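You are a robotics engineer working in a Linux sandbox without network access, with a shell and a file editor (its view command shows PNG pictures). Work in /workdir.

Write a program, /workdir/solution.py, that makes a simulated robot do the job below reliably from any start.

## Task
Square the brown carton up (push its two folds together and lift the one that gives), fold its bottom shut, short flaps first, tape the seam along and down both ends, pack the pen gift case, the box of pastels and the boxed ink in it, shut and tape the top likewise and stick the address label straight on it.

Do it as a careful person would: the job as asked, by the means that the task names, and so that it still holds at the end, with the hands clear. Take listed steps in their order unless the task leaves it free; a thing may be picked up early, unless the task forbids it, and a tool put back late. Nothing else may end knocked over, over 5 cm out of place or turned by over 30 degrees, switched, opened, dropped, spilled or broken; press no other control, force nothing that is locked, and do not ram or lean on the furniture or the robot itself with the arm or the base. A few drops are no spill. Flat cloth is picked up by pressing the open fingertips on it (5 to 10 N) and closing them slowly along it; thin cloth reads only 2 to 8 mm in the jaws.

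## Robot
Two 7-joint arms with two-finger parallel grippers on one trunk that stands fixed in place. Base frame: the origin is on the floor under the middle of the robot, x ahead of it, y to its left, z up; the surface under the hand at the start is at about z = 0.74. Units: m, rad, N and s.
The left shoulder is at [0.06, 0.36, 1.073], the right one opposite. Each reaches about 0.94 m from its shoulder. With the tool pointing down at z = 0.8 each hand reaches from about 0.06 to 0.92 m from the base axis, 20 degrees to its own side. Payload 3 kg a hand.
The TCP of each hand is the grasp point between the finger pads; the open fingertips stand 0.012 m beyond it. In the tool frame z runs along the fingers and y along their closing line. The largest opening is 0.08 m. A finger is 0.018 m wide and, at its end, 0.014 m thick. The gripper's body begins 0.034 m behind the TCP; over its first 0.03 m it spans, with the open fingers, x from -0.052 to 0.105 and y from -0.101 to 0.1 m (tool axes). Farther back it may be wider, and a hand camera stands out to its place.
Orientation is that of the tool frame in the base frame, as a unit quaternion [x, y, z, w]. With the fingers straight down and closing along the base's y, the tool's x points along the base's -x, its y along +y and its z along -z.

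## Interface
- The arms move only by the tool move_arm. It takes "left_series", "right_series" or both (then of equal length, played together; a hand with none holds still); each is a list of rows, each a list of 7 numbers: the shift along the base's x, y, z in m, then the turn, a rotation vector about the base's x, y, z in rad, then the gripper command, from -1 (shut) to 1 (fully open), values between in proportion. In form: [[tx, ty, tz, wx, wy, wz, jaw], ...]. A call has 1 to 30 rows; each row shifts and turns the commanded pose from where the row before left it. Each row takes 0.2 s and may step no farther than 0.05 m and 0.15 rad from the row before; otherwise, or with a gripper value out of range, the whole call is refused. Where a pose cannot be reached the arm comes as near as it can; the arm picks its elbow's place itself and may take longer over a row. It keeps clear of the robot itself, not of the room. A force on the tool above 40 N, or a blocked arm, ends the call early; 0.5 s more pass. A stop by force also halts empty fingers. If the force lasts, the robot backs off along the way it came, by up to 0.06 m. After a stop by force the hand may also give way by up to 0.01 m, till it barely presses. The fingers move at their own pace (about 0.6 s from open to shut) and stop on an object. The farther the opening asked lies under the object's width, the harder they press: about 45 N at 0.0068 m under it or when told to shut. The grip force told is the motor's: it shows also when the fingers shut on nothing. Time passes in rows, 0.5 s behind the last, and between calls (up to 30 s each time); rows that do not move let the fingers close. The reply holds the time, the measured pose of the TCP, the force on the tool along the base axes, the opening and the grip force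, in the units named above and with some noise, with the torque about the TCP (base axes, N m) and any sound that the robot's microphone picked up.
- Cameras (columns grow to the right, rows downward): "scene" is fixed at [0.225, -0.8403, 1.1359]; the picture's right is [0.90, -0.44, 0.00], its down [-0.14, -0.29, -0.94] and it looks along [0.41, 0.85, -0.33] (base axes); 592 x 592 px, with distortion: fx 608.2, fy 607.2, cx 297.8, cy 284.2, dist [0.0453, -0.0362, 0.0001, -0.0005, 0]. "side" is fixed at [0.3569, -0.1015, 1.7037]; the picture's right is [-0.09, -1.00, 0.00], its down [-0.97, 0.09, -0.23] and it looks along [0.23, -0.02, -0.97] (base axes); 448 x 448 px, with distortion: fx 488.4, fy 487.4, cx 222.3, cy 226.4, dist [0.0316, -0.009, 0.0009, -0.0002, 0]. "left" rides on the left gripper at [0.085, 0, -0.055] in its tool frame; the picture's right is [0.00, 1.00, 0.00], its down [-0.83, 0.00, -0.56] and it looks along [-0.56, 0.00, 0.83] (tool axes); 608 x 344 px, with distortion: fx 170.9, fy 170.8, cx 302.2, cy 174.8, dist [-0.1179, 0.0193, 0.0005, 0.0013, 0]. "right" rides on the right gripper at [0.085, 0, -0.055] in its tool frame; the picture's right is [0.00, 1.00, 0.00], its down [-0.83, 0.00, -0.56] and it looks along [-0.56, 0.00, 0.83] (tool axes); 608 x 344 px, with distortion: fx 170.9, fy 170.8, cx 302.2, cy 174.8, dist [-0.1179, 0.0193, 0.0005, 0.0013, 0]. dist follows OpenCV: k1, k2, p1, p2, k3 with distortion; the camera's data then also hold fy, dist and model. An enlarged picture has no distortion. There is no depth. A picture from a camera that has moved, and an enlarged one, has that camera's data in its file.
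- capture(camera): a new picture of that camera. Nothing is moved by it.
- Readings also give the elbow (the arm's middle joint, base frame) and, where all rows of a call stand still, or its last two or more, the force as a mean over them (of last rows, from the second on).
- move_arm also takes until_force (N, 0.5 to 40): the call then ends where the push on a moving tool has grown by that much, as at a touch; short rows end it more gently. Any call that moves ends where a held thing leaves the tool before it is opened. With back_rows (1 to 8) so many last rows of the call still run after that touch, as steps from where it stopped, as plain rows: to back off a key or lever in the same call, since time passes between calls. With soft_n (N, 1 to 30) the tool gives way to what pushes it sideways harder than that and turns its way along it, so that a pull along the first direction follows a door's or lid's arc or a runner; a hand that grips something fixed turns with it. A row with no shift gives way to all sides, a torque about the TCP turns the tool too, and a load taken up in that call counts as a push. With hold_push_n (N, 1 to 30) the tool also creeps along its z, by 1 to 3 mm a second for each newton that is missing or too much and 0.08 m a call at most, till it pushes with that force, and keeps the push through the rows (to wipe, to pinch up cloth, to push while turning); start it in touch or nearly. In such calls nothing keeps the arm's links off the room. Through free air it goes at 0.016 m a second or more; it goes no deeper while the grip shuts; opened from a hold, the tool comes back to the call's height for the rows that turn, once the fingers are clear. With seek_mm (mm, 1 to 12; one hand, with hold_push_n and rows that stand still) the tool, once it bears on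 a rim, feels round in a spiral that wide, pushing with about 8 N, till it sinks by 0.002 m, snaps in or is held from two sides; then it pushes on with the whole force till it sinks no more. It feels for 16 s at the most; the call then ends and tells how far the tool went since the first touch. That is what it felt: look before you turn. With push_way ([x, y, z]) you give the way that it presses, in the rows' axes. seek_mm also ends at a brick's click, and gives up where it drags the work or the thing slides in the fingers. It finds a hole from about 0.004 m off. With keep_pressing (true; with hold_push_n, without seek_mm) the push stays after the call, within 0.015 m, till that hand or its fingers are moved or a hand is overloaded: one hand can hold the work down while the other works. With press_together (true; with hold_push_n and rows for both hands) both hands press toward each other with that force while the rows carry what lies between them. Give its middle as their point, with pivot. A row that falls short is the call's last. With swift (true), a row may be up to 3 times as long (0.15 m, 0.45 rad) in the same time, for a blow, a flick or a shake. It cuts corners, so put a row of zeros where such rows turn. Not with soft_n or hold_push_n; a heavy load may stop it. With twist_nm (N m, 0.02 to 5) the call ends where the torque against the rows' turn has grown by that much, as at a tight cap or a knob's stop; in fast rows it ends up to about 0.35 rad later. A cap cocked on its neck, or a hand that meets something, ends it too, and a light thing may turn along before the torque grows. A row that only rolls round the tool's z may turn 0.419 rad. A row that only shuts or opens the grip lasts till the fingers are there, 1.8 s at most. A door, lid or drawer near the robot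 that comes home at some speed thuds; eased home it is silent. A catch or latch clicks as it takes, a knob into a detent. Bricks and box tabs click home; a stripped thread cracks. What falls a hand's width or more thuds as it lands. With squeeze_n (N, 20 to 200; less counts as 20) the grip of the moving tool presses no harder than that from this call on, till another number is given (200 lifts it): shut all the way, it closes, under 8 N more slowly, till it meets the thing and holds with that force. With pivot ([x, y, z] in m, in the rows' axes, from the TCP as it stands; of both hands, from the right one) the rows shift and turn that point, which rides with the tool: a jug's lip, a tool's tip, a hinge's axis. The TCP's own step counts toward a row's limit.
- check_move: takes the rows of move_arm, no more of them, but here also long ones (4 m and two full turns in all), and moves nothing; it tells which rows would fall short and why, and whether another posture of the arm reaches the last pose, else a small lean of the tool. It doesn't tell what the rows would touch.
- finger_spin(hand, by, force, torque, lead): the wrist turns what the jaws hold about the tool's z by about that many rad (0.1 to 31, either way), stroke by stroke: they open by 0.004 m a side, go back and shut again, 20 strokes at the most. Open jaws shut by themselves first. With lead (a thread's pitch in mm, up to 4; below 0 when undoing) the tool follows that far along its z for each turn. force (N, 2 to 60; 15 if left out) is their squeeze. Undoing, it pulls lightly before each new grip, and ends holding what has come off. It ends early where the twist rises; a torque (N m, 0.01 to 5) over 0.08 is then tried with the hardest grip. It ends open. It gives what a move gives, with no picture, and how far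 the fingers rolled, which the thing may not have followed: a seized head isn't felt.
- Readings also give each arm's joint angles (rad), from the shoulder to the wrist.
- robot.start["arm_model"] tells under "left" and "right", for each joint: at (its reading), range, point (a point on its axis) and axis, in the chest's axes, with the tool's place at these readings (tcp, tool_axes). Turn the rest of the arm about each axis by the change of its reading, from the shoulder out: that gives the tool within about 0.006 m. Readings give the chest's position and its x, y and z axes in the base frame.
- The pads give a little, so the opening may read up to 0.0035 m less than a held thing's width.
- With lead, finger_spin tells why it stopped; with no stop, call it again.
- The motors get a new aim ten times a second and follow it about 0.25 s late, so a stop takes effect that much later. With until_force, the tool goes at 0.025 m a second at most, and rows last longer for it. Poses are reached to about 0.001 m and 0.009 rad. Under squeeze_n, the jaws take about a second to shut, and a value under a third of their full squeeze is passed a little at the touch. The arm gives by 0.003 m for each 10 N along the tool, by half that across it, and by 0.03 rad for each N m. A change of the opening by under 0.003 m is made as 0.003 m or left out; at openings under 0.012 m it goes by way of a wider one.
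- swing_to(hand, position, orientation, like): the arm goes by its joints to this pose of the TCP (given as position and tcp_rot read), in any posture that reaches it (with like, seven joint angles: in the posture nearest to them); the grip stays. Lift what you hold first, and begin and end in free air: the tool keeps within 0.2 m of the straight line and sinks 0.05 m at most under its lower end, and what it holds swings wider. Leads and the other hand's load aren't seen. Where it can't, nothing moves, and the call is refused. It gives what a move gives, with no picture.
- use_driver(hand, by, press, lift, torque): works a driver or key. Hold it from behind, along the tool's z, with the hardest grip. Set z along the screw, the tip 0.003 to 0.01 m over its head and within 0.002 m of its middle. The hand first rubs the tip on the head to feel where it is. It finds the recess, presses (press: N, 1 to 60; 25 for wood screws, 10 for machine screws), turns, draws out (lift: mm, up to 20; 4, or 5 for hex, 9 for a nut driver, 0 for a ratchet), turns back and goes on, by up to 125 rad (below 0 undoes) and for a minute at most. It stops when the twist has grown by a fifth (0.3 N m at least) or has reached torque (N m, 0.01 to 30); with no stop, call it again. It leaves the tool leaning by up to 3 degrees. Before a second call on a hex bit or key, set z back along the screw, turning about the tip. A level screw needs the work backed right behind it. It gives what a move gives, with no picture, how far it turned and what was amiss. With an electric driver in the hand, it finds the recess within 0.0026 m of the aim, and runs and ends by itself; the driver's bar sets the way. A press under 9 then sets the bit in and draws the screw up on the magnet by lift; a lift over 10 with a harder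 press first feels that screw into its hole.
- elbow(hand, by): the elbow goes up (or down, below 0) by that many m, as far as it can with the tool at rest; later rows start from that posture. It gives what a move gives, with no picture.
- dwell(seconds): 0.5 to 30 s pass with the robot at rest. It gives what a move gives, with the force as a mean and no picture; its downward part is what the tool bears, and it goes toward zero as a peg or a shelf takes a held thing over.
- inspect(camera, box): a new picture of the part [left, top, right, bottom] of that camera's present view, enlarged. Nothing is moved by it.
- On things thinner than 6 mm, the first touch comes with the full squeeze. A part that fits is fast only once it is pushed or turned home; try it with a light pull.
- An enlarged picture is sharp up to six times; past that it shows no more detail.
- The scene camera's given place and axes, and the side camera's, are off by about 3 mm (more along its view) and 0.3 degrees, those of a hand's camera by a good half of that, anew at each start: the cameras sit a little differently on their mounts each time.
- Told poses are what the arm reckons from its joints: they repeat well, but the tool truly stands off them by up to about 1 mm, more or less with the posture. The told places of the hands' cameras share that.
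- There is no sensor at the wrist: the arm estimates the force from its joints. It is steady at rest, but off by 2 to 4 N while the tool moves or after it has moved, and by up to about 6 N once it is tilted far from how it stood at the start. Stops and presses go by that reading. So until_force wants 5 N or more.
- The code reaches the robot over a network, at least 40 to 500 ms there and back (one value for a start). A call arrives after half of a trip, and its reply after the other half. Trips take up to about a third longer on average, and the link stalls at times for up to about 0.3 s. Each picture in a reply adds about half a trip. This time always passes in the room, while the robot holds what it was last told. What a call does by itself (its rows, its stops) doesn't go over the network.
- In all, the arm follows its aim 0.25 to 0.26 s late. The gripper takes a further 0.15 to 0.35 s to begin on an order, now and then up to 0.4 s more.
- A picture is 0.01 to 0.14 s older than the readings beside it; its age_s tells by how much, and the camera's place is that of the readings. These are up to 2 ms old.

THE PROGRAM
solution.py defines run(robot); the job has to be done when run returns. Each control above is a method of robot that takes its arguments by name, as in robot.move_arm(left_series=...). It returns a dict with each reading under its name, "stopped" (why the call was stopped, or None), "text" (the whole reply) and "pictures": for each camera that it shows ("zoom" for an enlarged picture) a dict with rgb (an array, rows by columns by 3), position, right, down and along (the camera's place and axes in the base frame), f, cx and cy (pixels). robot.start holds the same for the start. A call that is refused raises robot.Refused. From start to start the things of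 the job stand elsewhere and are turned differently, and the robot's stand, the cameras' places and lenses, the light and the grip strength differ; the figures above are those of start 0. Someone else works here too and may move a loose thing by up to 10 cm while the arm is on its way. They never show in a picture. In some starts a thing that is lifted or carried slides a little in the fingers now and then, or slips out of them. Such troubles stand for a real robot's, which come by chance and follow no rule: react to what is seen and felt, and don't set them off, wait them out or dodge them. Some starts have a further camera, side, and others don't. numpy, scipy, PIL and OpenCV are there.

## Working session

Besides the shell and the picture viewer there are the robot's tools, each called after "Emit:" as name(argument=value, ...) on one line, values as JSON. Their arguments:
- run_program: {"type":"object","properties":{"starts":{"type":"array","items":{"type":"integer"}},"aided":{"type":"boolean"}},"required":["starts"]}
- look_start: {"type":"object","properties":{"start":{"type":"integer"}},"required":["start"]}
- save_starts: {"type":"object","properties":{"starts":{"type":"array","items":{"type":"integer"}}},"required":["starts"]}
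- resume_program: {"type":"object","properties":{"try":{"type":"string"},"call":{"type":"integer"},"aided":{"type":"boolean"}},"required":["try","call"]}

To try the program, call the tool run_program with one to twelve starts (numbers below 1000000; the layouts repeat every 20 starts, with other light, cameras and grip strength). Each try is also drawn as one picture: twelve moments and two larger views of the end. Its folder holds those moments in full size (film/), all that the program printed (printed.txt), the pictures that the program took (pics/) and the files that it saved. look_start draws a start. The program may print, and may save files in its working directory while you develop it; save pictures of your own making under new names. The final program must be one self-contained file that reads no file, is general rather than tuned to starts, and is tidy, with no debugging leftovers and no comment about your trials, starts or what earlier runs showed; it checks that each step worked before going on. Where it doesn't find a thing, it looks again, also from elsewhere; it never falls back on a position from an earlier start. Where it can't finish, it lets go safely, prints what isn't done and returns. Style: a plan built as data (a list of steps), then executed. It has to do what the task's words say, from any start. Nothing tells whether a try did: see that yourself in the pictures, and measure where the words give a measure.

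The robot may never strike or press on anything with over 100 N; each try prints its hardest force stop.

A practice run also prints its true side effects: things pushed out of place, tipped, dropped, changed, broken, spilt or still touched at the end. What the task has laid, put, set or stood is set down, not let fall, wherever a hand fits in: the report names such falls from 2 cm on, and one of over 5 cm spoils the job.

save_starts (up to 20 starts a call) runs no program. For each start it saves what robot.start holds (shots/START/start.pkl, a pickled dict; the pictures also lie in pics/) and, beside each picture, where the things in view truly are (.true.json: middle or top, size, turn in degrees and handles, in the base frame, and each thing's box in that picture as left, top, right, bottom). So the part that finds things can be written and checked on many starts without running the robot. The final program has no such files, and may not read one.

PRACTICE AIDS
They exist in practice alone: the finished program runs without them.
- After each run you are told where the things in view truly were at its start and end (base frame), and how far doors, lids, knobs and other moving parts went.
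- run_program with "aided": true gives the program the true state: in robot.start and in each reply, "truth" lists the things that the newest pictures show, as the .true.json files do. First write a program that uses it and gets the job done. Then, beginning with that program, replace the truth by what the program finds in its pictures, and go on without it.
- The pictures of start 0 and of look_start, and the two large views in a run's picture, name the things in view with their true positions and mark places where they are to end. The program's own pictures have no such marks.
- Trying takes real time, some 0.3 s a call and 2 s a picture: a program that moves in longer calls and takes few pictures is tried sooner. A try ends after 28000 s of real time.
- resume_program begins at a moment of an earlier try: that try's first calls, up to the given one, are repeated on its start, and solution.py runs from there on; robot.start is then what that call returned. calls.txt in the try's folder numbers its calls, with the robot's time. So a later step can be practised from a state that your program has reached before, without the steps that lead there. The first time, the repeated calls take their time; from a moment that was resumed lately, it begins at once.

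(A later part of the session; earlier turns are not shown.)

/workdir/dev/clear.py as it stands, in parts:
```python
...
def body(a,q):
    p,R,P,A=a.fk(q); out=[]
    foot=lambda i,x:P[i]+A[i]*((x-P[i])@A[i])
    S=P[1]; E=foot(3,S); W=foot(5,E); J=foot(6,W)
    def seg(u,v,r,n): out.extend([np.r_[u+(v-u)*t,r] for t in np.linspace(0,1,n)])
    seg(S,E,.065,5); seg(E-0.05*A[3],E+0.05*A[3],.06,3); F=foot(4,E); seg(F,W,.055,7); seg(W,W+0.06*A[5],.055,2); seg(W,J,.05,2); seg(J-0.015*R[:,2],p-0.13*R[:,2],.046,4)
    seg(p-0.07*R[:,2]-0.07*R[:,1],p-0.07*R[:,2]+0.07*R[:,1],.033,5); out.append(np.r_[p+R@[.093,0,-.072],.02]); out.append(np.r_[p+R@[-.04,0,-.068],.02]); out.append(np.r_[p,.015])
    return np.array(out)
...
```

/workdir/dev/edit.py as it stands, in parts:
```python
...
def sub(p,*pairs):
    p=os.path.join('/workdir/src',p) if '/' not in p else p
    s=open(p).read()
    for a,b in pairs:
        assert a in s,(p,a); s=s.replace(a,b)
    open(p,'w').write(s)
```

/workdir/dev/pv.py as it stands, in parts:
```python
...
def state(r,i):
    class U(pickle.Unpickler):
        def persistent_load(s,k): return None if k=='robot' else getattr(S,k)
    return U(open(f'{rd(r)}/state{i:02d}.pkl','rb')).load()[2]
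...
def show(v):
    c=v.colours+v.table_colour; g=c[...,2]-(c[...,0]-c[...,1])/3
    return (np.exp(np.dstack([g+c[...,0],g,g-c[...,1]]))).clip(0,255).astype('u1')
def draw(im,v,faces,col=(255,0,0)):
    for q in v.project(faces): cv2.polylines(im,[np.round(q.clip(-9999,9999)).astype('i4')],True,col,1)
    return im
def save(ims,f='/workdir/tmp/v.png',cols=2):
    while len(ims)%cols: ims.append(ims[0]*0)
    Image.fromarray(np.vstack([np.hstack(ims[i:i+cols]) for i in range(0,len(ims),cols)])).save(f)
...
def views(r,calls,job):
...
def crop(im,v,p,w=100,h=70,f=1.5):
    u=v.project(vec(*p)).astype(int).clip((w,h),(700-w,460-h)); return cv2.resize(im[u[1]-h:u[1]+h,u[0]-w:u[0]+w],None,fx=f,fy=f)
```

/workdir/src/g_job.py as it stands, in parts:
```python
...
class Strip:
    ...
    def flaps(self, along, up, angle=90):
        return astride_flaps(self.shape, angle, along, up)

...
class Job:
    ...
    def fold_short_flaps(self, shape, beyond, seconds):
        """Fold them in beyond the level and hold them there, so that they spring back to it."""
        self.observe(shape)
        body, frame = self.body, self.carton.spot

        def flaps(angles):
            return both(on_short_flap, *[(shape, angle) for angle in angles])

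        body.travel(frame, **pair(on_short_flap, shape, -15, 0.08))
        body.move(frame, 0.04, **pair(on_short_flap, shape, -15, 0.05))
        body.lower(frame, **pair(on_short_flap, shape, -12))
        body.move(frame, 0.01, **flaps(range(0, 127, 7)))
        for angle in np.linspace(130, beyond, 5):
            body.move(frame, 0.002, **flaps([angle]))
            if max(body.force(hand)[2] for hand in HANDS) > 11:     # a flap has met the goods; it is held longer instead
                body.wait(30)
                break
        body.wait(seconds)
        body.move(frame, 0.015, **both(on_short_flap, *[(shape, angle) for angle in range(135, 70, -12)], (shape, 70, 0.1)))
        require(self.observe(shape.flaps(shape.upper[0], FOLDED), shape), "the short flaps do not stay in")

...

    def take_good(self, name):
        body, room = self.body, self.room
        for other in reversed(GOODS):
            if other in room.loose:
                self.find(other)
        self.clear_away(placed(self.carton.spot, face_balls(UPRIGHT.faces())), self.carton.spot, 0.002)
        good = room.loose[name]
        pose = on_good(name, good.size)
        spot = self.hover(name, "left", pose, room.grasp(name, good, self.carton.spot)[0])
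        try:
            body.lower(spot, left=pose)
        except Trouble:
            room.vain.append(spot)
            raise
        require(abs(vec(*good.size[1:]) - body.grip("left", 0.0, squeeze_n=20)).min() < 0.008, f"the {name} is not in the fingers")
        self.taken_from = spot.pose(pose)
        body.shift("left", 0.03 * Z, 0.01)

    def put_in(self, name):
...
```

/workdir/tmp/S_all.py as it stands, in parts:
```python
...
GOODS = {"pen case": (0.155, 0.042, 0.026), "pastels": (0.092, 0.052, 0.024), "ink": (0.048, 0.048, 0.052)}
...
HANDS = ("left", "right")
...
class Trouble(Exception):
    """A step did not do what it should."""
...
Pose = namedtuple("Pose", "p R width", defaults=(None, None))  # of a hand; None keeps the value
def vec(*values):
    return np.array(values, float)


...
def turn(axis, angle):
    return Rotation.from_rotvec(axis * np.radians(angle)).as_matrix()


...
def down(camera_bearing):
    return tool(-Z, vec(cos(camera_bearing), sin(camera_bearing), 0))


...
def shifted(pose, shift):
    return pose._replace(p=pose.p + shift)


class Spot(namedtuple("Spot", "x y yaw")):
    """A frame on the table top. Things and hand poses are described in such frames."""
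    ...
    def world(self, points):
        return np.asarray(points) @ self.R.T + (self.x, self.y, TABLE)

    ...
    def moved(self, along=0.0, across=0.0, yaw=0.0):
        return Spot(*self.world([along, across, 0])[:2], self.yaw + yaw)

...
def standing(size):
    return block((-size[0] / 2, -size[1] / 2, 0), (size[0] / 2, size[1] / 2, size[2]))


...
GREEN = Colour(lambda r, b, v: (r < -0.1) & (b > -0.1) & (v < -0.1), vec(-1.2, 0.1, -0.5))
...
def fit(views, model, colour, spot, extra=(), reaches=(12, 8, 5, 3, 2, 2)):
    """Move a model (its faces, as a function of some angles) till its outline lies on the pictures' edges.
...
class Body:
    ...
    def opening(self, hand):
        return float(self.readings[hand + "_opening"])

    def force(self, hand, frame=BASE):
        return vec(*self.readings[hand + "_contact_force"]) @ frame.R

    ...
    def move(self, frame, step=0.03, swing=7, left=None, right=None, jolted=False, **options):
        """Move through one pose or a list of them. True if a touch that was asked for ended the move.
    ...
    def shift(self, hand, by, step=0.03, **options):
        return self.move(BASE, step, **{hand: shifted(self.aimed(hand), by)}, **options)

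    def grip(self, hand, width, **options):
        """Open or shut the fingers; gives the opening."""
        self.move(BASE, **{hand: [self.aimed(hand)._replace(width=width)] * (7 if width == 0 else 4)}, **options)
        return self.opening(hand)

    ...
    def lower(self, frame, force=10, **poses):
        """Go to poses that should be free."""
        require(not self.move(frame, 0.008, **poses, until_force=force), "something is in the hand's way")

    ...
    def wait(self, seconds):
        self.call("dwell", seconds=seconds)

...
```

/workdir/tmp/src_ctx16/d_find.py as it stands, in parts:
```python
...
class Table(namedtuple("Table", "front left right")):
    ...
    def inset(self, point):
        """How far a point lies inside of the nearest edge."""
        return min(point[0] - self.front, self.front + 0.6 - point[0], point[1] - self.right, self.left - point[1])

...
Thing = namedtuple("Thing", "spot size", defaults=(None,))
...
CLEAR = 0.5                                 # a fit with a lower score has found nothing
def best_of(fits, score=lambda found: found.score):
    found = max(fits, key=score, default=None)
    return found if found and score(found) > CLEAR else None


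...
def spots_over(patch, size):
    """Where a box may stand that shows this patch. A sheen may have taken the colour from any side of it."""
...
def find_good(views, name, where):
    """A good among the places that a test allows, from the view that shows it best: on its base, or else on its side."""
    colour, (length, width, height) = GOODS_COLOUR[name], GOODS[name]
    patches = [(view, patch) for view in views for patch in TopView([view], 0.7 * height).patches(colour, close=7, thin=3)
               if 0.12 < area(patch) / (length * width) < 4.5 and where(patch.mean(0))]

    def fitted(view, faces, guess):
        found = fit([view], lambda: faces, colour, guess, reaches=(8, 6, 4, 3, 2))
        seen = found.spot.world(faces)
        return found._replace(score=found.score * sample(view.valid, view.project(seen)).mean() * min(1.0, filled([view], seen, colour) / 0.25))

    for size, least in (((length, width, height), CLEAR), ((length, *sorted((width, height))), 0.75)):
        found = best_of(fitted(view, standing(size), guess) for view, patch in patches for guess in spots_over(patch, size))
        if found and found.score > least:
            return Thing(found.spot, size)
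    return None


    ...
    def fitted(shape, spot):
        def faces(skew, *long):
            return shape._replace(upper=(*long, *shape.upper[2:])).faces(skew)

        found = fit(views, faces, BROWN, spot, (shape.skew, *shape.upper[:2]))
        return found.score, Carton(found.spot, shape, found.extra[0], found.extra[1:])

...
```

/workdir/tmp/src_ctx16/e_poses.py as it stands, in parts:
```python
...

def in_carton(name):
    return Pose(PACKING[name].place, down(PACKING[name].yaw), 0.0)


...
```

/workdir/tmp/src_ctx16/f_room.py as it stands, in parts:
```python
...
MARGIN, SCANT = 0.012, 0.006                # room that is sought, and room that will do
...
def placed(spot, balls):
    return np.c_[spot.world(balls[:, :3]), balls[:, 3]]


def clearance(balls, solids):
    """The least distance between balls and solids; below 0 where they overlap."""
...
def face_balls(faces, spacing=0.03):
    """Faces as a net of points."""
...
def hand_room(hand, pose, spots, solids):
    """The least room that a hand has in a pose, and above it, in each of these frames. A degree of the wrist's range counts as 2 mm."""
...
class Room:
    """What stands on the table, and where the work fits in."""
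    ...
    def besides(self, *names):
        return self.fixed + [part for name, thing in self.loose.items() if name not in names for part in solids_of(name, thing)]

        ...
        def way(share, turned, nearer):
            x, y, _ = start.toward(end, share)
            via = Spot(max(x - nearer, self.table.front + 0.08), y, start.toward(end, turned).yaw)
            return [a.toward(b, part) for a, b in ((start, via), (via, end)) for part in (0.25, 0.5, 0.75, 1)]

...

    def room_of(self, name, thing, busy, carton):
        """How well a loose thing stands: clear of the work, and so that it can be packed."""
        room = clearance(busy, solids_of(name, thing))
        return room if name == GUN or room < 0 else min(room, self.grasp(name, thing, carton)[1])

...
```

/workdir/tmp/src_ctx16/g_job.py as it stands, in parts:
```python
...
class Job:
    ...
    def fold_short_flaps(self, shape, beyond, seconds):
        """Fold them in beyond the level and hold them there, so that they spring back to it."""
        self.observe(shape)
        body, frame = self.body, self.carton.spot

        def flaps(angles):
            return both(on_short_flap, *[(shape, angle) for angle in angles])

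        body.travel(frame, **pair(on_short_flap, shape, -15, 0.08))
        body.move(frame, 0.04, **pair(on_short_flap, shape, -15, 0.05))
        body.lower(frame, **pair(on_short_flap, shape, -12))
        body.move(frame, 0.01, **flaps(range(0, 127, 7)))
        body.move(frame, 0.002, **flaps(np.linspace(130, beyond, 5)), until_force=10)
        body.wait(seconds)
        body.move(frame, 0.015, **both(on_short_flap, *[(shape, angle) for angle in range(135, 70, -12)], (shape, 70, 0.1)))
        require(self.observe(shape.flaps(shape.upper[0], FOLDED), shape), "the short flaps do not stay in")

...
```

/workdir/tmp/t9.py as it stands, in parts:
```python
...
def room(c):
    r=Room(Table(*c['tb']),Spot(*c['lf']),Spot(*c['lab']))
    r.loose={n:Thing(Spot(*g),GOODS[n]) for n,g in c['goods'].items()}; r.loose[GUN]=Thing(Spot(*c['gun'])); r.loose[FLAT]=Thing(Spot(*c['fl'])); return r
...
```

```bash
cd /workdir && python - <<'E'
import sys; sys.path.insert(0,'dev')
from edit import sub
sub('src/g_job.py',
('''        for angle in np.linspace(130, beyond, 5):
            body.move(frame, 0.002, **flaps([angle]))
            if max(body.force(hand)[2] for hand in HANDS) > 11:     # a flap has met the goods; it is held longer instead
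                body.wait(30)
                break
''','''        body.move(frame, 0.002, **flaps(np.linspace(130, beyond, 5)), until_force=10)
'''))
E
for d in runs/126_* runs/128_* runs/140*; do python dev/lg.py $(basename $d) -e 2>/dev/null| grep -A1 "step (12" | tail -1 | sed "s|^|$(basename $d) |" | cut -c1-110; done; python - <<'E'
import sys; sys.path.insert(0,"dev")
from pv import *
r='140_start163'; job=state(r,12)
ims=[]
for n in (307,310):
    v=views(r,[n],job)[0]
    for size in ((.155,.042,.026),(.155,.026,.042)):
        f=fit([v],lambda: standing(size),GREEN,Spot(.343,.026,71.8),reaches=(8,6,4,3,2)); print(n,size,f)
        ims.append(crop(draw(show(v),v,f.spot.world(standing(size))),v,f.spot.world([0,0,0.02]),150,110,2))
save(ims,cols=2)
E
```

```text
126_start40    285 observe True (.531,-.232,215.8) (91.0,(-79.6,-78.7))
126_start45    295 observe True (.458,-.248,221.3) (90.5,(-77.3,-78.8))
126_start47    276 observe True (.458,-.241,221.2) (90.0,(-76.1,-79.8))
126_start49    275 observe True (.482,-.255,220.8) (90.5,(-78.1,-77.3))
126_start50    300 observe True (.473,-.244,221.0) (87.6,(-77.2,-76.9))
126_start51    303 observe True (.481,-.259,220.7) (91.3,(-75.9,-76.9))
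126_start52    289 observe True (.449,-.253,221.5) (91.8,(-75.2,-75.8))
126_start54    349 observe True (.528,-.189,215.8) (91.4,(-79.2,-78.7))
126_start55    275 observe True (.466,-.282,215.5) (90.5,(-77.0,-79.5))
126_start56    287 observe True (.528,-.233,216.0) (91.0,(-76.5,-76.3))
126_start57    349 observe True (.473,-.286,216.5) (87.8,(-80.4,-79.4))
128_start68    329 observe True (.479,-.283,216.5) (90.7,(-76.8,-78.3))
128_start82    291 observe True (.508,-.173,221.9) (90.0,(-77.2,-78.3))
128_start83    278 observe True (.464,-.253,221.0) (89.0,(-75.8,-78.2))
128_start84    281 observe True (.451,-.298,216.2) (92.2,(-75.9,-76.9))
128_start85    304 observe True (.470,-.215,222.3) (88.7,(-74.4,-75.8))
128_start86    296 observe True (.530,-.230,215.9) (91.8,(-80.0,-78.9))
128_start89    282 observe True (.482,-.247,219.9) (90.7,(-76.9,-78.2))
128_start93    307 observe True (.486,-.272,215.5) (93.5,(-79.0,-79.5))
128_start97    295 observe True (.473,-.277,216.1) (88.1,(-75.5,-77.1))
128_start98    298 observe True (.464,-.299,215.2) (90.4,(-75.7,-77.5))
128_start99    308 observe True (.484,-.281,216.0) (90.6,(-79.8,-76.6))
140_start160    283 observe True (.527,-.229,215.8) (92.1,(-79.9,-77.4))
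140_start161    295 observe True (.464,-.262,220.4) (90.3,(-78.4,-76.6))
140_start162    295 observe True (.509,-.189,221.5) (89.2,(-78.9,-81.1))
140_start163    281 observe True (.464,-.251,221.3) (89.2,(-75.5,-77.3))
140_start167    292 observe True (.469,-.262,222.3) (89.3,(-74.0,-75.3))
140_start170    310 observe True (.471,-.243,220.9) (88.4,(-73.9,-76.1))
140_start171    309 observe True (.481,-.262,221.2) (91.6,(-76.5,-76.6))
140_start172    296 observe True (.448,-.250,221.5) (91.2,(-75.4,-76.1))
140_start174    319 observe True (.527,-.209,215.9) (92.0,(-78.7,-77.4))
140_start175    297 observe True (.469,-.302,216.0) (90.0,(-78.6,-77.3))
140_start179    312 observe True (.487,-.280,216.8) (89.7,(-78.4,-78.2))
307 (0.155, 0.042, 0.026) Fit(spot=Spot(x=np.float64(0.342877901534996), y=np.float64(0.02588542859622028), yaw=np.float64(71.80126963705534)), extra=array([], dtype=float64), score=np.float64(0.5220217998504338))
307 (0.155, 0.026, 0.042) Fit(spot=Spot(x=np.float64(0.33849660023096645), y=np.float64(0.028073811286927246), yaw=np.float64(77.15307486135637)), extra=array([], dtype=float64), score=np.float64(0.9978674914191115))
310 (0.155, 0.042, 0.026) Fit(spot=Spot(x=np.float64(0.34150011531482655), y=np.float64(0.019307324575816794), yaw=np.float64(77.11519260593133)), extra=array([], dtype=float64), score=np.float64(0.45833143705072726))
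310 (0.155, 0.026, 0.042) Fit(spot=Spot(x=np.float64(0.33812272224123), y=np.float64(0.029414935398738223), yaw=np.float64(77.42303670384932)), extra=array([], dtype=float64), score=np.float64(0.9631426968482398))
```

View /workdir/tmp/v.png

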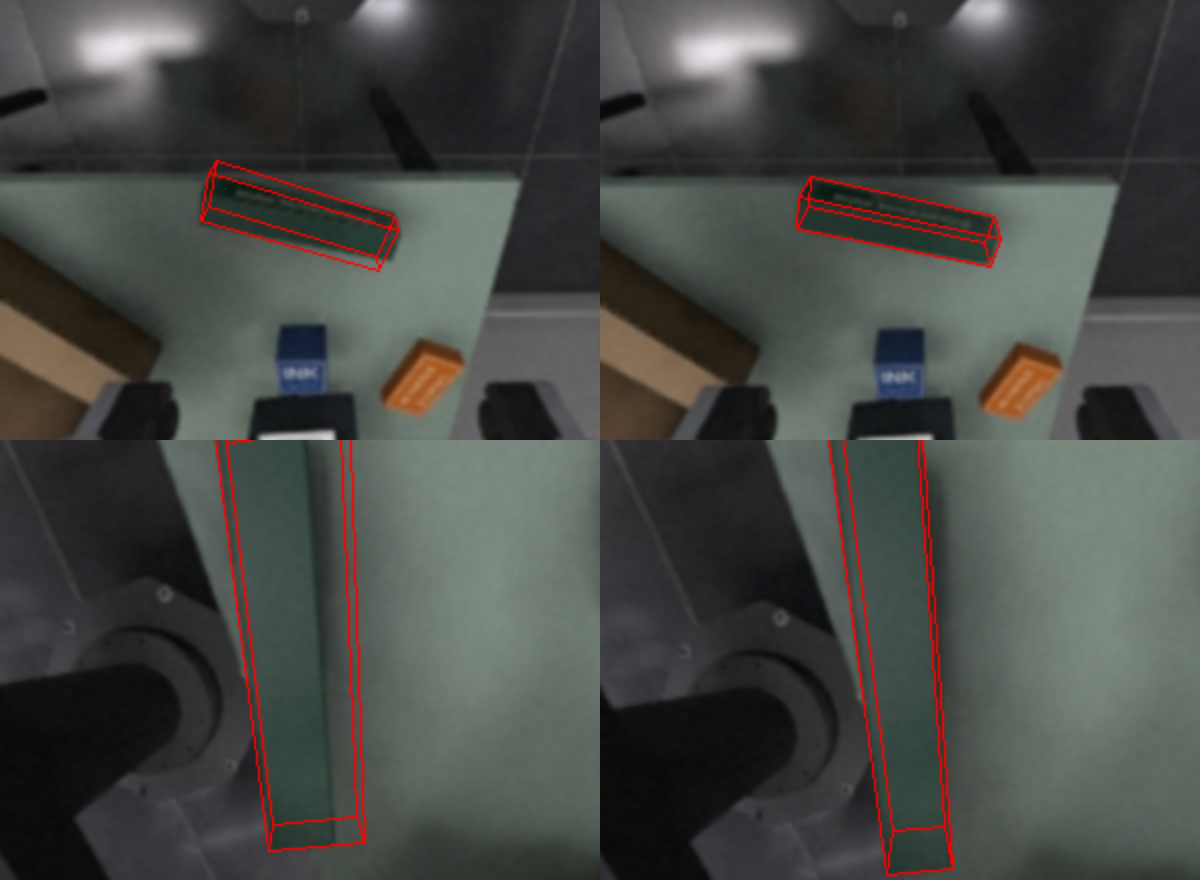

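```bash
cd /workdir && python - <<'E'
import sys; sys.path.insert(0,'dev')
from edit import sub
sub('src/d_find.py',
('''    for size, least in (((length, width, height), CLEAR), ((length, *sorted((width, height))), 0.75)):
        found = best_of(fitted(view, standing(size), guess) for view, patch in patches for guess in spots_over(patch, size))
        if found and found.score > least:
            return Thing(found.spot, size)
    return None
''','''    sizes = (length, width, height), (length, *sorted((width, height)))
    on_base, on_side = (best_of(fitted(view, standing(size), guess) for view, patch in patches for guess in spots_over(patch, size)) for size in sizes)
    if on_side and on_side.score > (on_base.score if on_base else CLEAR) + 0.25:
        return Thing(on_side.spot, sizes[1])
    return on_base and Thing(on_base.spot, sizes[0])
'''))
sub('src/e_poses.py',
('''def in_carton(name):''','''def toppling(name, way):
    """In the frame of a good that lies on its side: the fingers come down astride it and push its upper edge over."""
    path = ((0, 0.025), (0, 0), (0.012, 0), (0.021, 0.008), (0.05, 0.012), (0.05, 0.05))
    return [Pose(vec(0, way * across, GOODS[name][1] - 0.002 + up), down(0), 0.05) for across, up in path]


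def in_carton(name):'''))
sub('src/f_room.py',
('''    def room_of(self, name, thing, busy, carton):''','''    def room_to_topple(self, name, spot, way):
        solids, fallen = self.besides(name), spot.moved(0, way * 0.04)
        return min(self.table.inset(fallen) - 0.03, clearance(placed(fallen, face_balls(standing(GOODS[name]))), solids),
                   hand_room("left", toppling(name, way)[-2], [spot], solids))

    def room_of(self, name, thing, busy, carton):'''))
sub('src/g_job.py',
('''    def take_good(self, name):
        body, room''','''    def grip_good(self, name):
        """Gives the good's frame and the hand's pose in it."""
        body, room'''),
('''        self.taken_from = spot.pose(pose)
        body.shift("left", 0.03 * Z, 0.01)
''','''        return spot, pose

    def take_good(self, name):
        """A good that has fallen on its side is laid flat first, since it would stand in the flaps' way."""
        body = self.body
        for _ in range(2):
            spot, pose = self.grip_good(name)
            if body.opening("left") > GOODS[name][1] - 0.008:
                self.taken_from = spot.pose(pose)
                return body.shift("left", 0.03 * Z, 0.01)
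            body.grip("left", pose.width)
            body.move(spot, 0.005, left=toppling(name, max((-1, 1), key=lambda way: self.room.room_to_topple(name, spot, way))))
        raise Trouble(f"the {name} stays on its side")
'''))
E
dev/go from=140_start163:12 last=16; python dev/lg.py 140_start163 293 301 | cut -c1-150
```

```text
resume 140_start163 call 281 (12, 'pack the pen case')
== /workdir/runs/140_start163
293 [599] take_good:1757<pack |L 357,-14,800 F-1,-1,-2 o41.3/19
294 [600] rise:559<travel |L 357,-14,941 F0,2,0 STOP row 5 (left hand): the held thing left the t
## 294 [600] trouble ('pack the pen case', 'stopped in row 5 (left hand): the held thing left the tool; the commanded pose is now the measured one')
296 [602] back_off:1857 |R 420,-560,1121 F-1,1,2
297 [604] rise:559<back_off |L 356,-14,1079 F-1,0,-1
298 [604] rise:559<travel |L 357,-14,1110 F0,-1,-1
299 [608] travel:577<observe |L 464,-92,1110 F0,0,0 |R 464,-410,1111 F-1,1,1
   301 observe True (.464,-.251,220.9) (90.1,(-77.4,-77.4))
```

Emit:
resume_program(try="140_start163", call=301)

```text
start 163: the program ran to its end; ended at 983 s after 161 calls; force stops 0; side effects: none; picture: runs/142_start163/film.png
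truly, at the start (base frame, m): brown carton middle [0.556, -0.183, 0.742], turned -110.0 degrees; pen gift case middle [0.381, 0.051, 0.753], turned -110.0 degrees; brown carton inside top [0.516, -0.169, 0.813], turned -110.0 degrees; box of pastels middle [0.541, 0.152, 0.752], turned 157.0 degrees; boxed ink middle [0.476, 0.026, 0.766], turned 99.0 degrees; address label middle [0.605, 0.022, 0.815], turned -84.0 degrees; brown carton back wall middle [0.508, -0.315, 0.751], turned to 178.0 degrees (shut 90.0, open 0.0); brown carton back bottom flap middle [0.429, -0.286, 0.751], turned to 0.0 degrees (shut 90.0, open 0.0); brown carton right bottom flap middle [0.421, -0.32, 0.744], turned to -0.0 degrees (shut 90.0, open 0.0); brown carton back top flap middle [0.586, -0.344, 0.751], turned to 0.0 degrees (shut 90.0, open 0.0); brown carton front bottom flap middle [0.477, -0.155, 0.742], turned to 0.0 degrees (shut 90.0, open 0.0); brown carton front top flap middle [0.635, -0.212, 0.742], turned to 0.0 degrees (shut 90.0, open 0.0); brown carton left wall middle [0.568, -0.151, 0.748], turned to 2.0 degrees (shut 90.0, open 0.0); brown carton left bottom flap middle [0.493, -0.123, 0.748], turned to 0.0 degrees (shut 90.0, open 0.0); brown carton left top flap middle [0.643, -0.178, 0.748], turned to 0.0 degrees (shut 90.0, open 0.0); blue tape gun middle [0.635, -0.559, 0.769], turned 11.0 degrees
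truly, at the end (base frame, m): brown carton middle [0.416, -0.194, 0.79], turned 39.0 degrees; pen gift case middle [0.476, -0.28, 0.76], turned 50.0 degrees; brown carton inside top [0.461, -0.249, 0.748], turned 39.0 degrees; box of pastels middle [0.433, -0.247, 0.758], turned -127.0 degrees; boxed ink middle [0.455, -0.234, 0.798], turned 129.0 degrees; address label middle [0.605, 0.022, 0.815], turned -84.0 degrees; brown carton back top flap middle [0.495, -0.288, 0.867], turned to 35.7 degrees (shut 90.0, open 0.0); brown carton front top flap middle [0.429, -0.21, 0.867], turned to 35.2 degrees (shut 90.0, open 0.0); brown carton right top flap middle [0.518, -0.204, 0.835], turned to 88.0 degrees (shut 90.0, open 0.0); brown carton left top flap middle [0.407, -0.293, 0.835], turned to 89.2 degrees (shut 90.0, open 0.0); brown carton back wall middle [0.508, -0.304, 0.79], turned to 90.9 degrees (shut 90.0, open 0.0); brown carton left wall middle [0.379, -0.316, 0.79], turned to 89.1 degrees (shut 90.0, open 0.0); brown carton right wall middle [0.545, -0.182, 0.79], turned to 89.1 degrees (shut 90.0, open 0.0); brown carton left bottom flap middle [0.407, -0.293, 0.746], turned to 89.8 degrees (shut 90.0, open 0.0); label feeder middle [0.631, 0.024, 0.777], turned -84.0 degrees; brown carton back bottom flap middle [0.486, -0.276, 0.742], turned to 90.1 degrees (shut 90.0, open 0.0)
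truly, parts that move: brown carton back wall turns from 90 (shut) to 0 (open) degrees: 178 at the start, 45 to 178 on the way, 90.9 at the end; brown carton back bottom flap turns from 90 (shut) to 0 (open) degrees: 0 at the start, 0 to 90.4 on the way, 90.1 at the end; brown carton right bottom flap turns from 90 (shut) to 0 (open) degrees: -0 at the start, -0 to 159.7 on the way, 89.8 at the end; brown carton back top flap turns from 90 (shut) to 0 (open) degrees: 0 at the start, -135.3 to 90.3 on the way, 35.7 at the end; brown carton front bottom flap turns from 90 (shut) to 0 (open) degrees: 0 at the start, 0 to 90.4 on the way, 90.1 at the end; brown carton front top flap turns from 90 (shut) to 0 (open) degrees: 0 at the start, -136.5 to 90.3 on the way, 35.2 at the end; brown carton left wall turns from 90 (shut) to 0 (open) degrees: 2 at the start, 2 to 135 on the way, 89.1 at the end; brown carton left bottom flap turns from 90 (shut) to 0 (open) degrees: 0 at the start, 0 to 161.5 on the way, 89.8 at the end
pack the pen case: the pen case stays on its side
Done.
```

```bash
cd /workdir && python dev/lg.py 142_start163 281 385 | grep -v "travel\|rise\|find ink\|find past" | cut -c1-170
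```

```text
== /workdir/runs/142_start163
## 281 [0] step (12, 'pack the pen case')
   284 observe True (.464,-.251,221.1) (89.7,(-76.9,-77.2))
   290 find pen case ((.338,.028,77.2),(.155,.026,.042))
   290 clearing  []
292 [623] hover:1458<grip_good |L 323,-36,866 F-1,1,-1
   293 hover pen case (.337,.026,77.3)
294 [627] grip_good:1770<take_good |L 322,-38,786 F-2,2,2
295 [631] grip_good:1774<take_good |L 322,-38,786 F0,2,1 o25.3/19
296 [632] take_good:1785<pack |L 322,-38,786 F0,2,1
297 [639] take_good:1786<pack |L 380,16,792 F0,-2,-1
298 [641] take_good:1786<pack |L 385,15,830 F-1,-1,-3
   305 find pen case ((.379,.018,73.8),(.155,.042,.026))
   305 clearing  [('pen case', '(.379,.018,73.8)', '(.359,.058,73.8)', 'left', True)]
307 [656] hover:1458<clear_away |L 380,18,848 F0,0,-1
   308 hover pen case (.371,.018,77.5)
309 [658] slide:1497<clear_away |L 372,18,848 F1,0,-1
310 [661] slide:1498<clear_away |L 373,17,768 F1,-1,1
311 [665] slide:1501<clear_away |L 373,17,768 F-1,1,0 o25.6/19
312 [668] slide:1505<clear_away |L 359,58,768 F1,-2,-2 o25.6/19
313 [670] slide:1507<clear_away |L 359,58,768 F1,-2,-2
314 [671] slide:1508<clear_away |L 359,58,828 F0,-2,-3
   317 find pen case ((.360,.060,73.4),(.155,.026,.042))
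319 [682] hover:1458<grip_good |L 341,-4,866 F0,0,0
   320 hover pen case (.359,.058,73.7)
321 [686] grip_good:1770<take_good |L 340,-4,786 F0,-1,-1
322 [689] grip_good:1774<take_good |L 340,-4,786 F1,-1,-1 o25.3/19
323 [691] take_good:1785<pack |L 340,-4,786 F1,-1,-1
324 [698] take_good:1786<pack |L 401,45,792 F-2,0,-1
325 [700] take_good:1786<pack |L 406,44,830 F-1,-1,-2
## 325 [700] trouble ('pack the pen case', 'the pen case stays on its side')
326 [702] back_off:1887 |L 406,44,870 F-2,-1,-2 |R 420,-560,1121 F-1,1,0
   331 observe True (.464,-.251,221.1) (89.7,(-76.3,-77.2))
   337 find pen case ((.402,.048,70.2),(.155,.042,.026))
   337 clearing  [('pen case', '(.402,.048,70.2)', '(.402,.048,45.2)', 'left', True)]
339 [723] hover:1458<clear_away |L 401,47,848 F0,-1,0
   340 hover pen case (.394,.048,73.8)
341 [724] slide:1497<clear_away |L 394,47,848 F1,1,-2
342 [728] slide:1498<clear_away |L 394,48,768 F-1,0,0
343 [732] slide:1501<clear_away |L 394,48,768 F0,-2,0 o25.6/19
344 [735] slide:1505<clear_away |L 402,46,768 F0,-1,1 o25.6/19
345 [737] slide:1507<clear_away |L 402,46,768 F0,-1,1
346 [738] slide:1508<clear_away |L 402,47,828 F0,0,-3
   349 find pen case ((.404,.049,44.1),(.155,.026,.042))
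351 [751] hover:1458<grip_good |L 356,3,866 F-1,1,1
   352 hover pen case (.401,.047,45.3)
353 [755] grip_good:1770<take_good |L 356,1,785 F0,0,0
354 [758] grip_good:1774<take_good |L 356,1,785 F-1,0,0 o25.3/18
355 [760] take_good:1785<pack |L 356,1,785 F0,0,0
356 [767] take_good:1786<pack |L 370,80,791 F-1,-1,-1
357 [769] take_good:1786<pack |L 367,84,829 F0,-1,-2
   364 find pen case ((.369,.082,44.3),(.155,.042,.026))
   364 clearing  []
366 [785] hover:1458<grip_good |L 321,35,850 F0,-1,0
   367 hover pen case (.367,.082,45.2)
368 [790] grip_good:1770<take_good |L 320,36,770 F-1,0,2
369 [793] grip_good:1774<take_good |L 320,36,770 F-1,0,1 o41.3/18
370 [794] take_good:1784<pack |L 320,37,799 F0,0,-1 o41.3/19
374 [809] put_in:1792<pack |L 514,-236,839 F0,0,-1 o41.3/18
375 [810] put_in:1793<pack |L 514,-236,810 F0,-4,2 o41.3/18
376 [812] put_in:1795<pack |L 513,-236,810 F-1,-3,1
377 [814] put_in:1796<pack |L 513,-236,839 F-1,-2,-1
## 381 [822] step (13, 'pack the pastels')
   381 observe True (.465,-.251,220.7) (90.1,(-77.6,-78.3))
   385 clearing  []
```

```bash
cd /workdir && python - <<'E'
import sys; sys.path.insert(0,'dev')
from edit import sub
sub('src/e_poses.py',
('''def toppling(name, way):
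    """In the frame of a good that lies on its side: the fingers come down astride it and push its upper edge over."""
    path = ((0, 0.025), (0, 0), (0.012, 0), (0.021, 0.008), (0.05, 0.012), (0.05, 0.05))
    return [Pose(vec(0, way * across, GOODS[name][1] - 0.002 + up), down(0), 0.05) for across, up in path]
''','''def tilting(name, angle, width=0.0, pushed=False):
    """In the frame of a good that lies on its side: the hand on its upper edge, tilted with it about its foot, and pushed on till it is over."""
    _, height, thickness = GOODS[name]
    way, R = np.sign(angle) * Y, turn(X, -angle)
    foot = thickness / 2 * way
    return Pose(foot + R @ ((height + 0.002) * Z - foot) + pushed * 0.035 * way, R @ down(0), width)
'''))
sub('src/f_room.py',
('''    def room_to_topple(self, name, spot, way):
        solids, fallen = self.besides(name), spot.moved(0, way * 0.04)
        return min(self.table.inset(fallen) - 0.03, clearance(placed(fallen, face_balls(standing(GOODS[name]))), solids),
                   hand_room("left", toppling(name, way)[-2], [spot], solids))
''','''    def tilt(self, name, spot):
        """How far, and to which side, a good that lies on its side can be tilted to lay it flat."""
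        solids = self.besides(name)

        def room(angle):
            flat = spot.moved(0, 0.04 * np.sign(angle))
            return min(SCANT, self.table.inset(flat) - 0.03, clearance(placed(flat, face_balls(standing(GOODS[name]))), solids),
                       hand_room("left", tilting(name, angle, 0.035, pushed=True), [spot], solids))

        return max((30, -30, 22, -22, 15, -15), key=room)
'''))
sub('src/g_job.py',
('''    def take_good(self, name):
        """A good that has fallen on its side is laid flat first, since it would stand in the flaps' way."""
        body = self.body
        for _ in range(2):
            spot, pose = self.grip_good(name)
            if body.opening("left") > GOODS[name][1] - 0.008:
                self.taken_from = spot.pose(pose)
                return body.shift("left", 0.03 * Z, 0.01)
            body.grip("left", pose.width)
            body.move(spot, 0.005, left=toppling(name, max((-1, 1), key=lambda way: self.room.room_to_topple(name, spot, way))))
        raise Trouble(f"the {name} stays on its side")
''','''    def lay_flat(self, name, spot):
        """A good that has fallen on its side would stand in the flaps' way."""
        body, angle, loose = self.body, self.room.tilt(name, spot), GOODS[name][2] + 0.008
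        body.grip("left", 0.05)
        body.move(spot, 0.02, left=shifted(tilting(name, 0, 0.05), 0.025 * Z))
        body.lower(spot, left=tilting(name, 0, 0.05))
        body.grip("left", 0.0)
        body.move(spot, 0.005, left=[shifted(tilting(name, share * angle), 0.001 * Z) for share in (0.33, 0.67, 1)])
        body.grip("left", loose)
        body.move(spot, 0.005, left=tilting(name, angle, loose, pushed=True))

    def take_good(self, name):
        for _ in range(2):
            spot, pose = self.grip_good(name)
            if self.body.opening("left") > GOODS[name][1] - 0.008:
                self.taken_from = spot.pose(pose)
                return self.body.shift("left", 0.03 * Z, 0.01)
            self.lay_flat(name, spot)
        raise Trouble(f"the {name} stays on its side")
'''))
E
cat > tmp/e1.py <<'E'
Room.tilt0=Room.tilt
def _t(self,name,spot):
    a=self.tilt0(name,spot); print('tilt',a); return 15*np.sign(a)
Room.tilt=_t
E
dev/go from=140_start163:12 last=12 exp=tmp/e1.py
```

```text
resume 140_start163 call 281 (12, 'pack the pen case')
```

Emit:
resume_program(try="140_start163", call=301)

```text
start 163: the program ran to its end; ended at 718 s after 57 calls; force stops 0; side effects: none; picture: runs/143_start163/film.png
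truly, at the start (base frame, m): brown carton middle [0.556, -0.183, 0.742], turned -110.0 degrees; pen gift case middle [0.381, 0.051, 0.753], turned -110.0 degrees; brown carton inside top [0.516, -0.169, 0.813], turned -110.0 degrees; box of pastels middle [0.541, 0.152, 0.752], turned 157.0 degrees; boxed ink middle [0.476, 0.026, 0.766], turned 99.0 degrees; address label middle [0.605, 0.022, 0.815], turned -84.0 degrees; brown carton back wall middle [0.508, -0.315, 0.751], turned to 178.0 degrees (shut 90.0, open 0.0); brown carton back bottom flap middle [0.429, -0.286, 0.751], turned to 0.0 degrees (shut 90.0, open 0.0); brown carton right bottom flap middle [0.421, -0.32, 0.744], turned to -0.0 degrees (shut 90.0, open 0.0); brown carton back top flap middle [0.586, -0.344, 0.751], turned to 0.0 degrees (shut 90.0, open 0.0); brown carton front bottom flap middle [0.477, -0.155, 0.742], turned to 0.0 degrees (shut 90.0, open 0.0); brown carton front top flap middle [0.635, -0.212, 0.742], turned to 0.0 degrees (shut 90.0, open 0.0); brown carton left wall middle [0.568, -0.151, 0.748], turned to 2.0 degrees (shut 90.0, open 0.0); brown carton left bottom flap middle [0.493, -0.123, 0.748], turned to 0.0 degrees (shut 90.0, open 0.0); brown carton left top flap middle [0.643, -0.178, 0.748], turned to 0.0 degrees (shut 90.0, open 0.0); blue tape gun middle [0.635, -0.559, 0.769], turned 11.0 degrees
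truly, at the end (base frame, m): brown carton middle [0.419, -0.197, 0.79], turned 39.0 degrees; pen gift case middle [0.475, -0.283, 0.76], turned 50.0 degrees; brown carton inside top [0.464, -0.253, 0.748], turned 39.0 degrees; box of pastels middle [0.541, 0.152, 0.752], turned 157.0 degrees; boxed ink middle [0.493, 0.023, 0.766], turned 91.0 degrees; address label middle [0.605, 0.022, 0.815], turned -84.0 degrees; brown carton left top flap middle [0.382, -0.32, 0.87], turned to 0.0 degrees (shut 90.0, open 0.0); brown carton right top flap middle [0.547, -0.184, 0.87], turned to 0.4 degrees (shut 90.0, open 0.0); brown carton front top flap middle [0.396, -0.17, 0.845], turned to -78.4 degrees (shut 90.0, open 0.0); brown carton back top flap middle [0.533, -0.334, 0.846], turned to -77.8 degrees (shut 90.0, open 0.0); brown carton back wall middle [0.511, -0.307, 0.79], turned to 90.9 degrees (shut 90.0, open 0.0); brown carton left wall middle [0.382, -0.32, 0.79], turned to 89.1 degrees (shut 90.0, open 0.0); brown carton right wall middle [0.548, -0.184, 0.79], turned to 89.1 degrees (shut 90.0, open 0.0); brown carton left bottom flap middle [0.41, -0.297, 0.746], turned to 89.9 degrees (shut 90.0, open 0.0); brown carton right bottom flap middle [0.52, -0.207, 0.746], turned to 89.9 degrees (shut 90.0, open 0.0); label feeder middle [0.631, 0.024, 0.777], turned -84.0 degrees
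truly, parts that move: brown carton back wall turns from 90 (shut) to 0 (open) degrees: 178 at the start, 90.9 to 178 on the way, 90.9 at the end; brown carton back bottom flap turns from 90 (shut) to 0 (open) degrees: 0 at the start, 0 to 90.3 on the way, 90.2 at the end; brown carton right bottom flap turns from 90 (shut) to 0 (open) degrees: -0 at the start, -0 to 89.9 on the way, 89.9 at the end; brown carton back top flap turns from 90 (shut) to 0 (open) degrees: 0 at the start, -84.5 to 0 on the way, -77.8 at the end; brown carton front bottom flap turns from 90 (shut) to 0 (open) degrees: 0 at the start, 0 to 90.3 on the way, 90.2 at the end; brown carton front top flap turns from 90 (shut) to 0 (open) degrees: 0 at the start, -78.6 to 0 on the way, -78.4 at the end; brown carton left wall turns from 90 (shut) to 0 (open) degrees: 2 at the start, 2 to 89.1 on the way, 89.1 at the end; brown carton left bottom flap turns from 90 (shut) to 0 (open) degrees: 0 at the start, 0 to 89.9 on the way, 89.9 at the end
tilt -15
Done.
```

```bash
cd /workdir && python dev/lg.py 143_start163 292 330 | grep -v "travel\|rise\|find ink\|find past" | cut -c1-170;  dev/go from=140_start176:1 last=2
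```

```text
== /workdir/runs/143_start163
292 [623] hover:1466<grip_good |L 324,-37,866 F0,0,0
   293 hover pen case (.337,.026,77.5)
294 [627] grip_good:1778<take_good |L 324,-39,786 F-1,2,0
295 [630] grip_good:1782<take_good |L 324,-39,785 F0,-1,2 o25.3/19
296 [632] lay_flat:1788<take_good |L 324,-39,785 F0,-1,1
297 [633] lay_flat:1789<take_good |L 339,26,809 F-2,-1,-2
298 [635] lay_flat:1790<take_good |L 338,25,784 F0,-1,0
299 [638] lay_flat:1791<take_good |L 338,25,784 F-1,2,2 o25.3/18
300 [639] lay_flat:1792<take_good |L 349,23,787 F-2,0,-2 o25.3/18
301 [641] lay_flat:1793<take_good |L 349,23,787 F-1,-1,-2
302 [644] lay_flat:1794<take_good |L 384,16,786 F-3,0,-1
   309 find pen case ((.364,.021,75.9),(.155,.042,.026))
   309 clearing  [('pen case', '(.364,.021,75.9)', '(.364,.061,75.9)', 'left', True)]
311 [659] hover:1466<clear_away |L 364,21,848 F-2,0,0
   312 hover pen case (.364,.021,77.6)
313 [660] slide:1505<clear_away |L 364,21,848 F-2,-1,-1
314 [664] slide:1506<clear_away |L 363,20,768 F0,0,0
315 [667] slide:1509<clear_away |L 363,20,768 F0,0,0 o41.3/19
316 [670] slide:1513<clear_away |L 364,60,768 F1,1,-1 o41.3/19
317 [671] slide:1515<clear_away |L 364,60,768 F0,-1,0
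318 [673] slide:1516<clear_away |L 364,60,828 F1,-2,-2
   321 find pen case ((.364,.061,74.5),(.155,.042,.026))
323 [683] hover:1466<grip_good |L 345,-3,850 F-1,0,-2
   324 hover pen case (.362,.060,76.0)
325 [687] grip_good:1778<take_good |L 345,-4,770 F0,0,1
326 [690] grip_good:1782<take_good |L 345,-4,770 F0,-1,0 o41.3/18
327 [692] take_good:1801<pack |L 345,-4,799 F0,1,-2 o41.3/18
resume 140_start176 call 10 (1, 'make room')
```

Emit:
resume_program(try="140_start176", call=10)

```text
start 176: the program ran to its end; ended at 254 s after 94 calls; force stops 0; side effects: none; picture: runs/144_start176/film.png
truly, at the start (base frame, m): brown carton middle [0.59, -0.17, 0.742], turned -90.0 degrees; pen gift case middle [0.5, 0.075, 0.753], turned -93.0 degrees; brown carton inside top [0.548, -0.17, 0.813], turned -90.0 degrees; box of pastels middle [0.595, 0.125, 0.752], turned -86.0 degrees; boxed ink middle [0.63, 0.029, 0.766], turned 76.0 degrees; address label middle [0.71, 0.1, 0.815], turned -90.0 degrees; label feeder middle [0.736, 0.1, 0.777], turned -90.0 degrees; brown carton back bottom flap middle [0.506, -0.31, 0.751], turned to 0.0 degrees (shut 90.0, open 0.0); brown carton back wall middle [0.59, -0.31, 0.751], turned to 178.0 degrees (shut 90.0, open 0.0); brown carton front bottom flap middle [0.506, -0.17, 0.742], turned to 0.0 degrees (shut 90.0, open 0.0); brown carton right bottom flap middle [0.51, -0.345, 0.744], turned to -0.0 degrees (shut 90.0, open 0.0); brown carton left bottom flap middle [0.51, -0.135, 0.748], turned to 0.0 degrees (shut 90.0, open 0.0); brown carton right wall middle [0.59, -0.345, 0.744], turned to 2.0 degrees (shut 90.0, open 0.0); brown carton left wall middle [0.59, -0.135, 0.748], turned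 to 2.0 degrees (shut 90.0, open 0.0); brown carton back top flap middle [0.674, -0.31, 0.751], turned to 0.0 degrees (shut 90.0, open 0.0); brown carton front top flap middle [0.674, -0.17, 0.742], turned to 0.0 degrees (shut 90.0, open 0.0)
truly, at the end (base frame, m): brown carton middle [0.548, -0.281, 0.742], turned -91.0 degrees; pen gift case middle [0.5, 0.075, 0.753], turned -93.0 degrees; brown carton inside top [0.506, -0.28, 0.813], turned -91.0 degrees; box of pastels middle [0.596, 0.125, 0.752], turned -36.0 degrees; boxed ink middle [0.635, 0.031, 0.766], turned 29.0 degrees; address label middle [0.71, 0.1, 0.815], turned -90.0 degrees; brown carton back wall middle [0.548, -0.278, 0.885], turned to 88.8 degrees (shut 90.0, open 0.0); brown carton back top flap middle [0.632, -0.279, 0.885], turned to 0.0 degrees (shut 90.0, open 0.0); brown carton back bottom flap middle [0.464, -0.276, 0.885], turned to 0.0 degrees (shut 90.0, open 0.0); brown carton right wall middle [0.546, -0.386, 0.814], turned to 91.2 degrees (shut 90.0, open 0.0); brown carton left wall middle [0.55, -0.172, 0.814], turned to 91.2 degrees (shut 90.0, open 0.0); brown carton right top flap middle [0.626, -0.387, 0.814], turned to 0.0 degrees (shut 90.0, open 0.0); brown carton right bottom flap middle [0.467, -0.385, 0.814], turned to 0.0 degrees (shut 90.0, open 0.0); brown carton left bottom flap middle [0.47, -0.171, 0.814], turned to 0.0 degrees (shut 90.0, open 0.0); brown carton left top flap middle [0.63, -0.174, 0.814], turned to 0.0 degrees (shut 90.0, open 0.0); brown carton front top flap middle [0.632, -0.282, 0.742], turned to 0.2 degrees (shut 90.0, open 0.0)
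truly, parts that move: brown carton back bottom flap turns from 90 (shut) to 0 (open) degrees: 0 at the start, 0 to 0 on the way, 0 at the end; brown carton back wall turns from 90 (shut) to 0 (open) degrees: 178 at the start, 45 to 178 on the way, 88.8 at the end; brown carton front bottom flap turns from 90 (shut) to 0 (open) degrees: 0 at the start, 0 to 0.1 on the way, 0.1 at the end; brown carton right bottom flap turns from 90 (shut) to 0 (open) degrees: -0 at the start, -0 to -0 on the way, 0 at the end; brown carton left bottom flap turns from 90 (shut) to 0 (open) degrees: 0 at the start, 0 to 0 on the way, 0 at the end; brown carton right wall turns from 90 (shut) to 0 (open) degrees: 2 at the start, 2 to 135 on the way, 91.2 at the end; brown carton left wall turns from 90 (shut) to 0 (open) degrees: 2 at the start, 2 to 135 on the way, 91.2 at the end; brown carton back top flap turns from 90 (shut) to 0 (open) degrees: 0 at the start, 0 to 0 on the way, 0 at the end
make room: left hand out of reach, approached as far as the arm can: row 5 (row 5: joint 5, 6 at its 
back off: left hand out of reach, approached as far as the arm can: row 1 (row 1: joint 5, 6 at its 
Done.
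```

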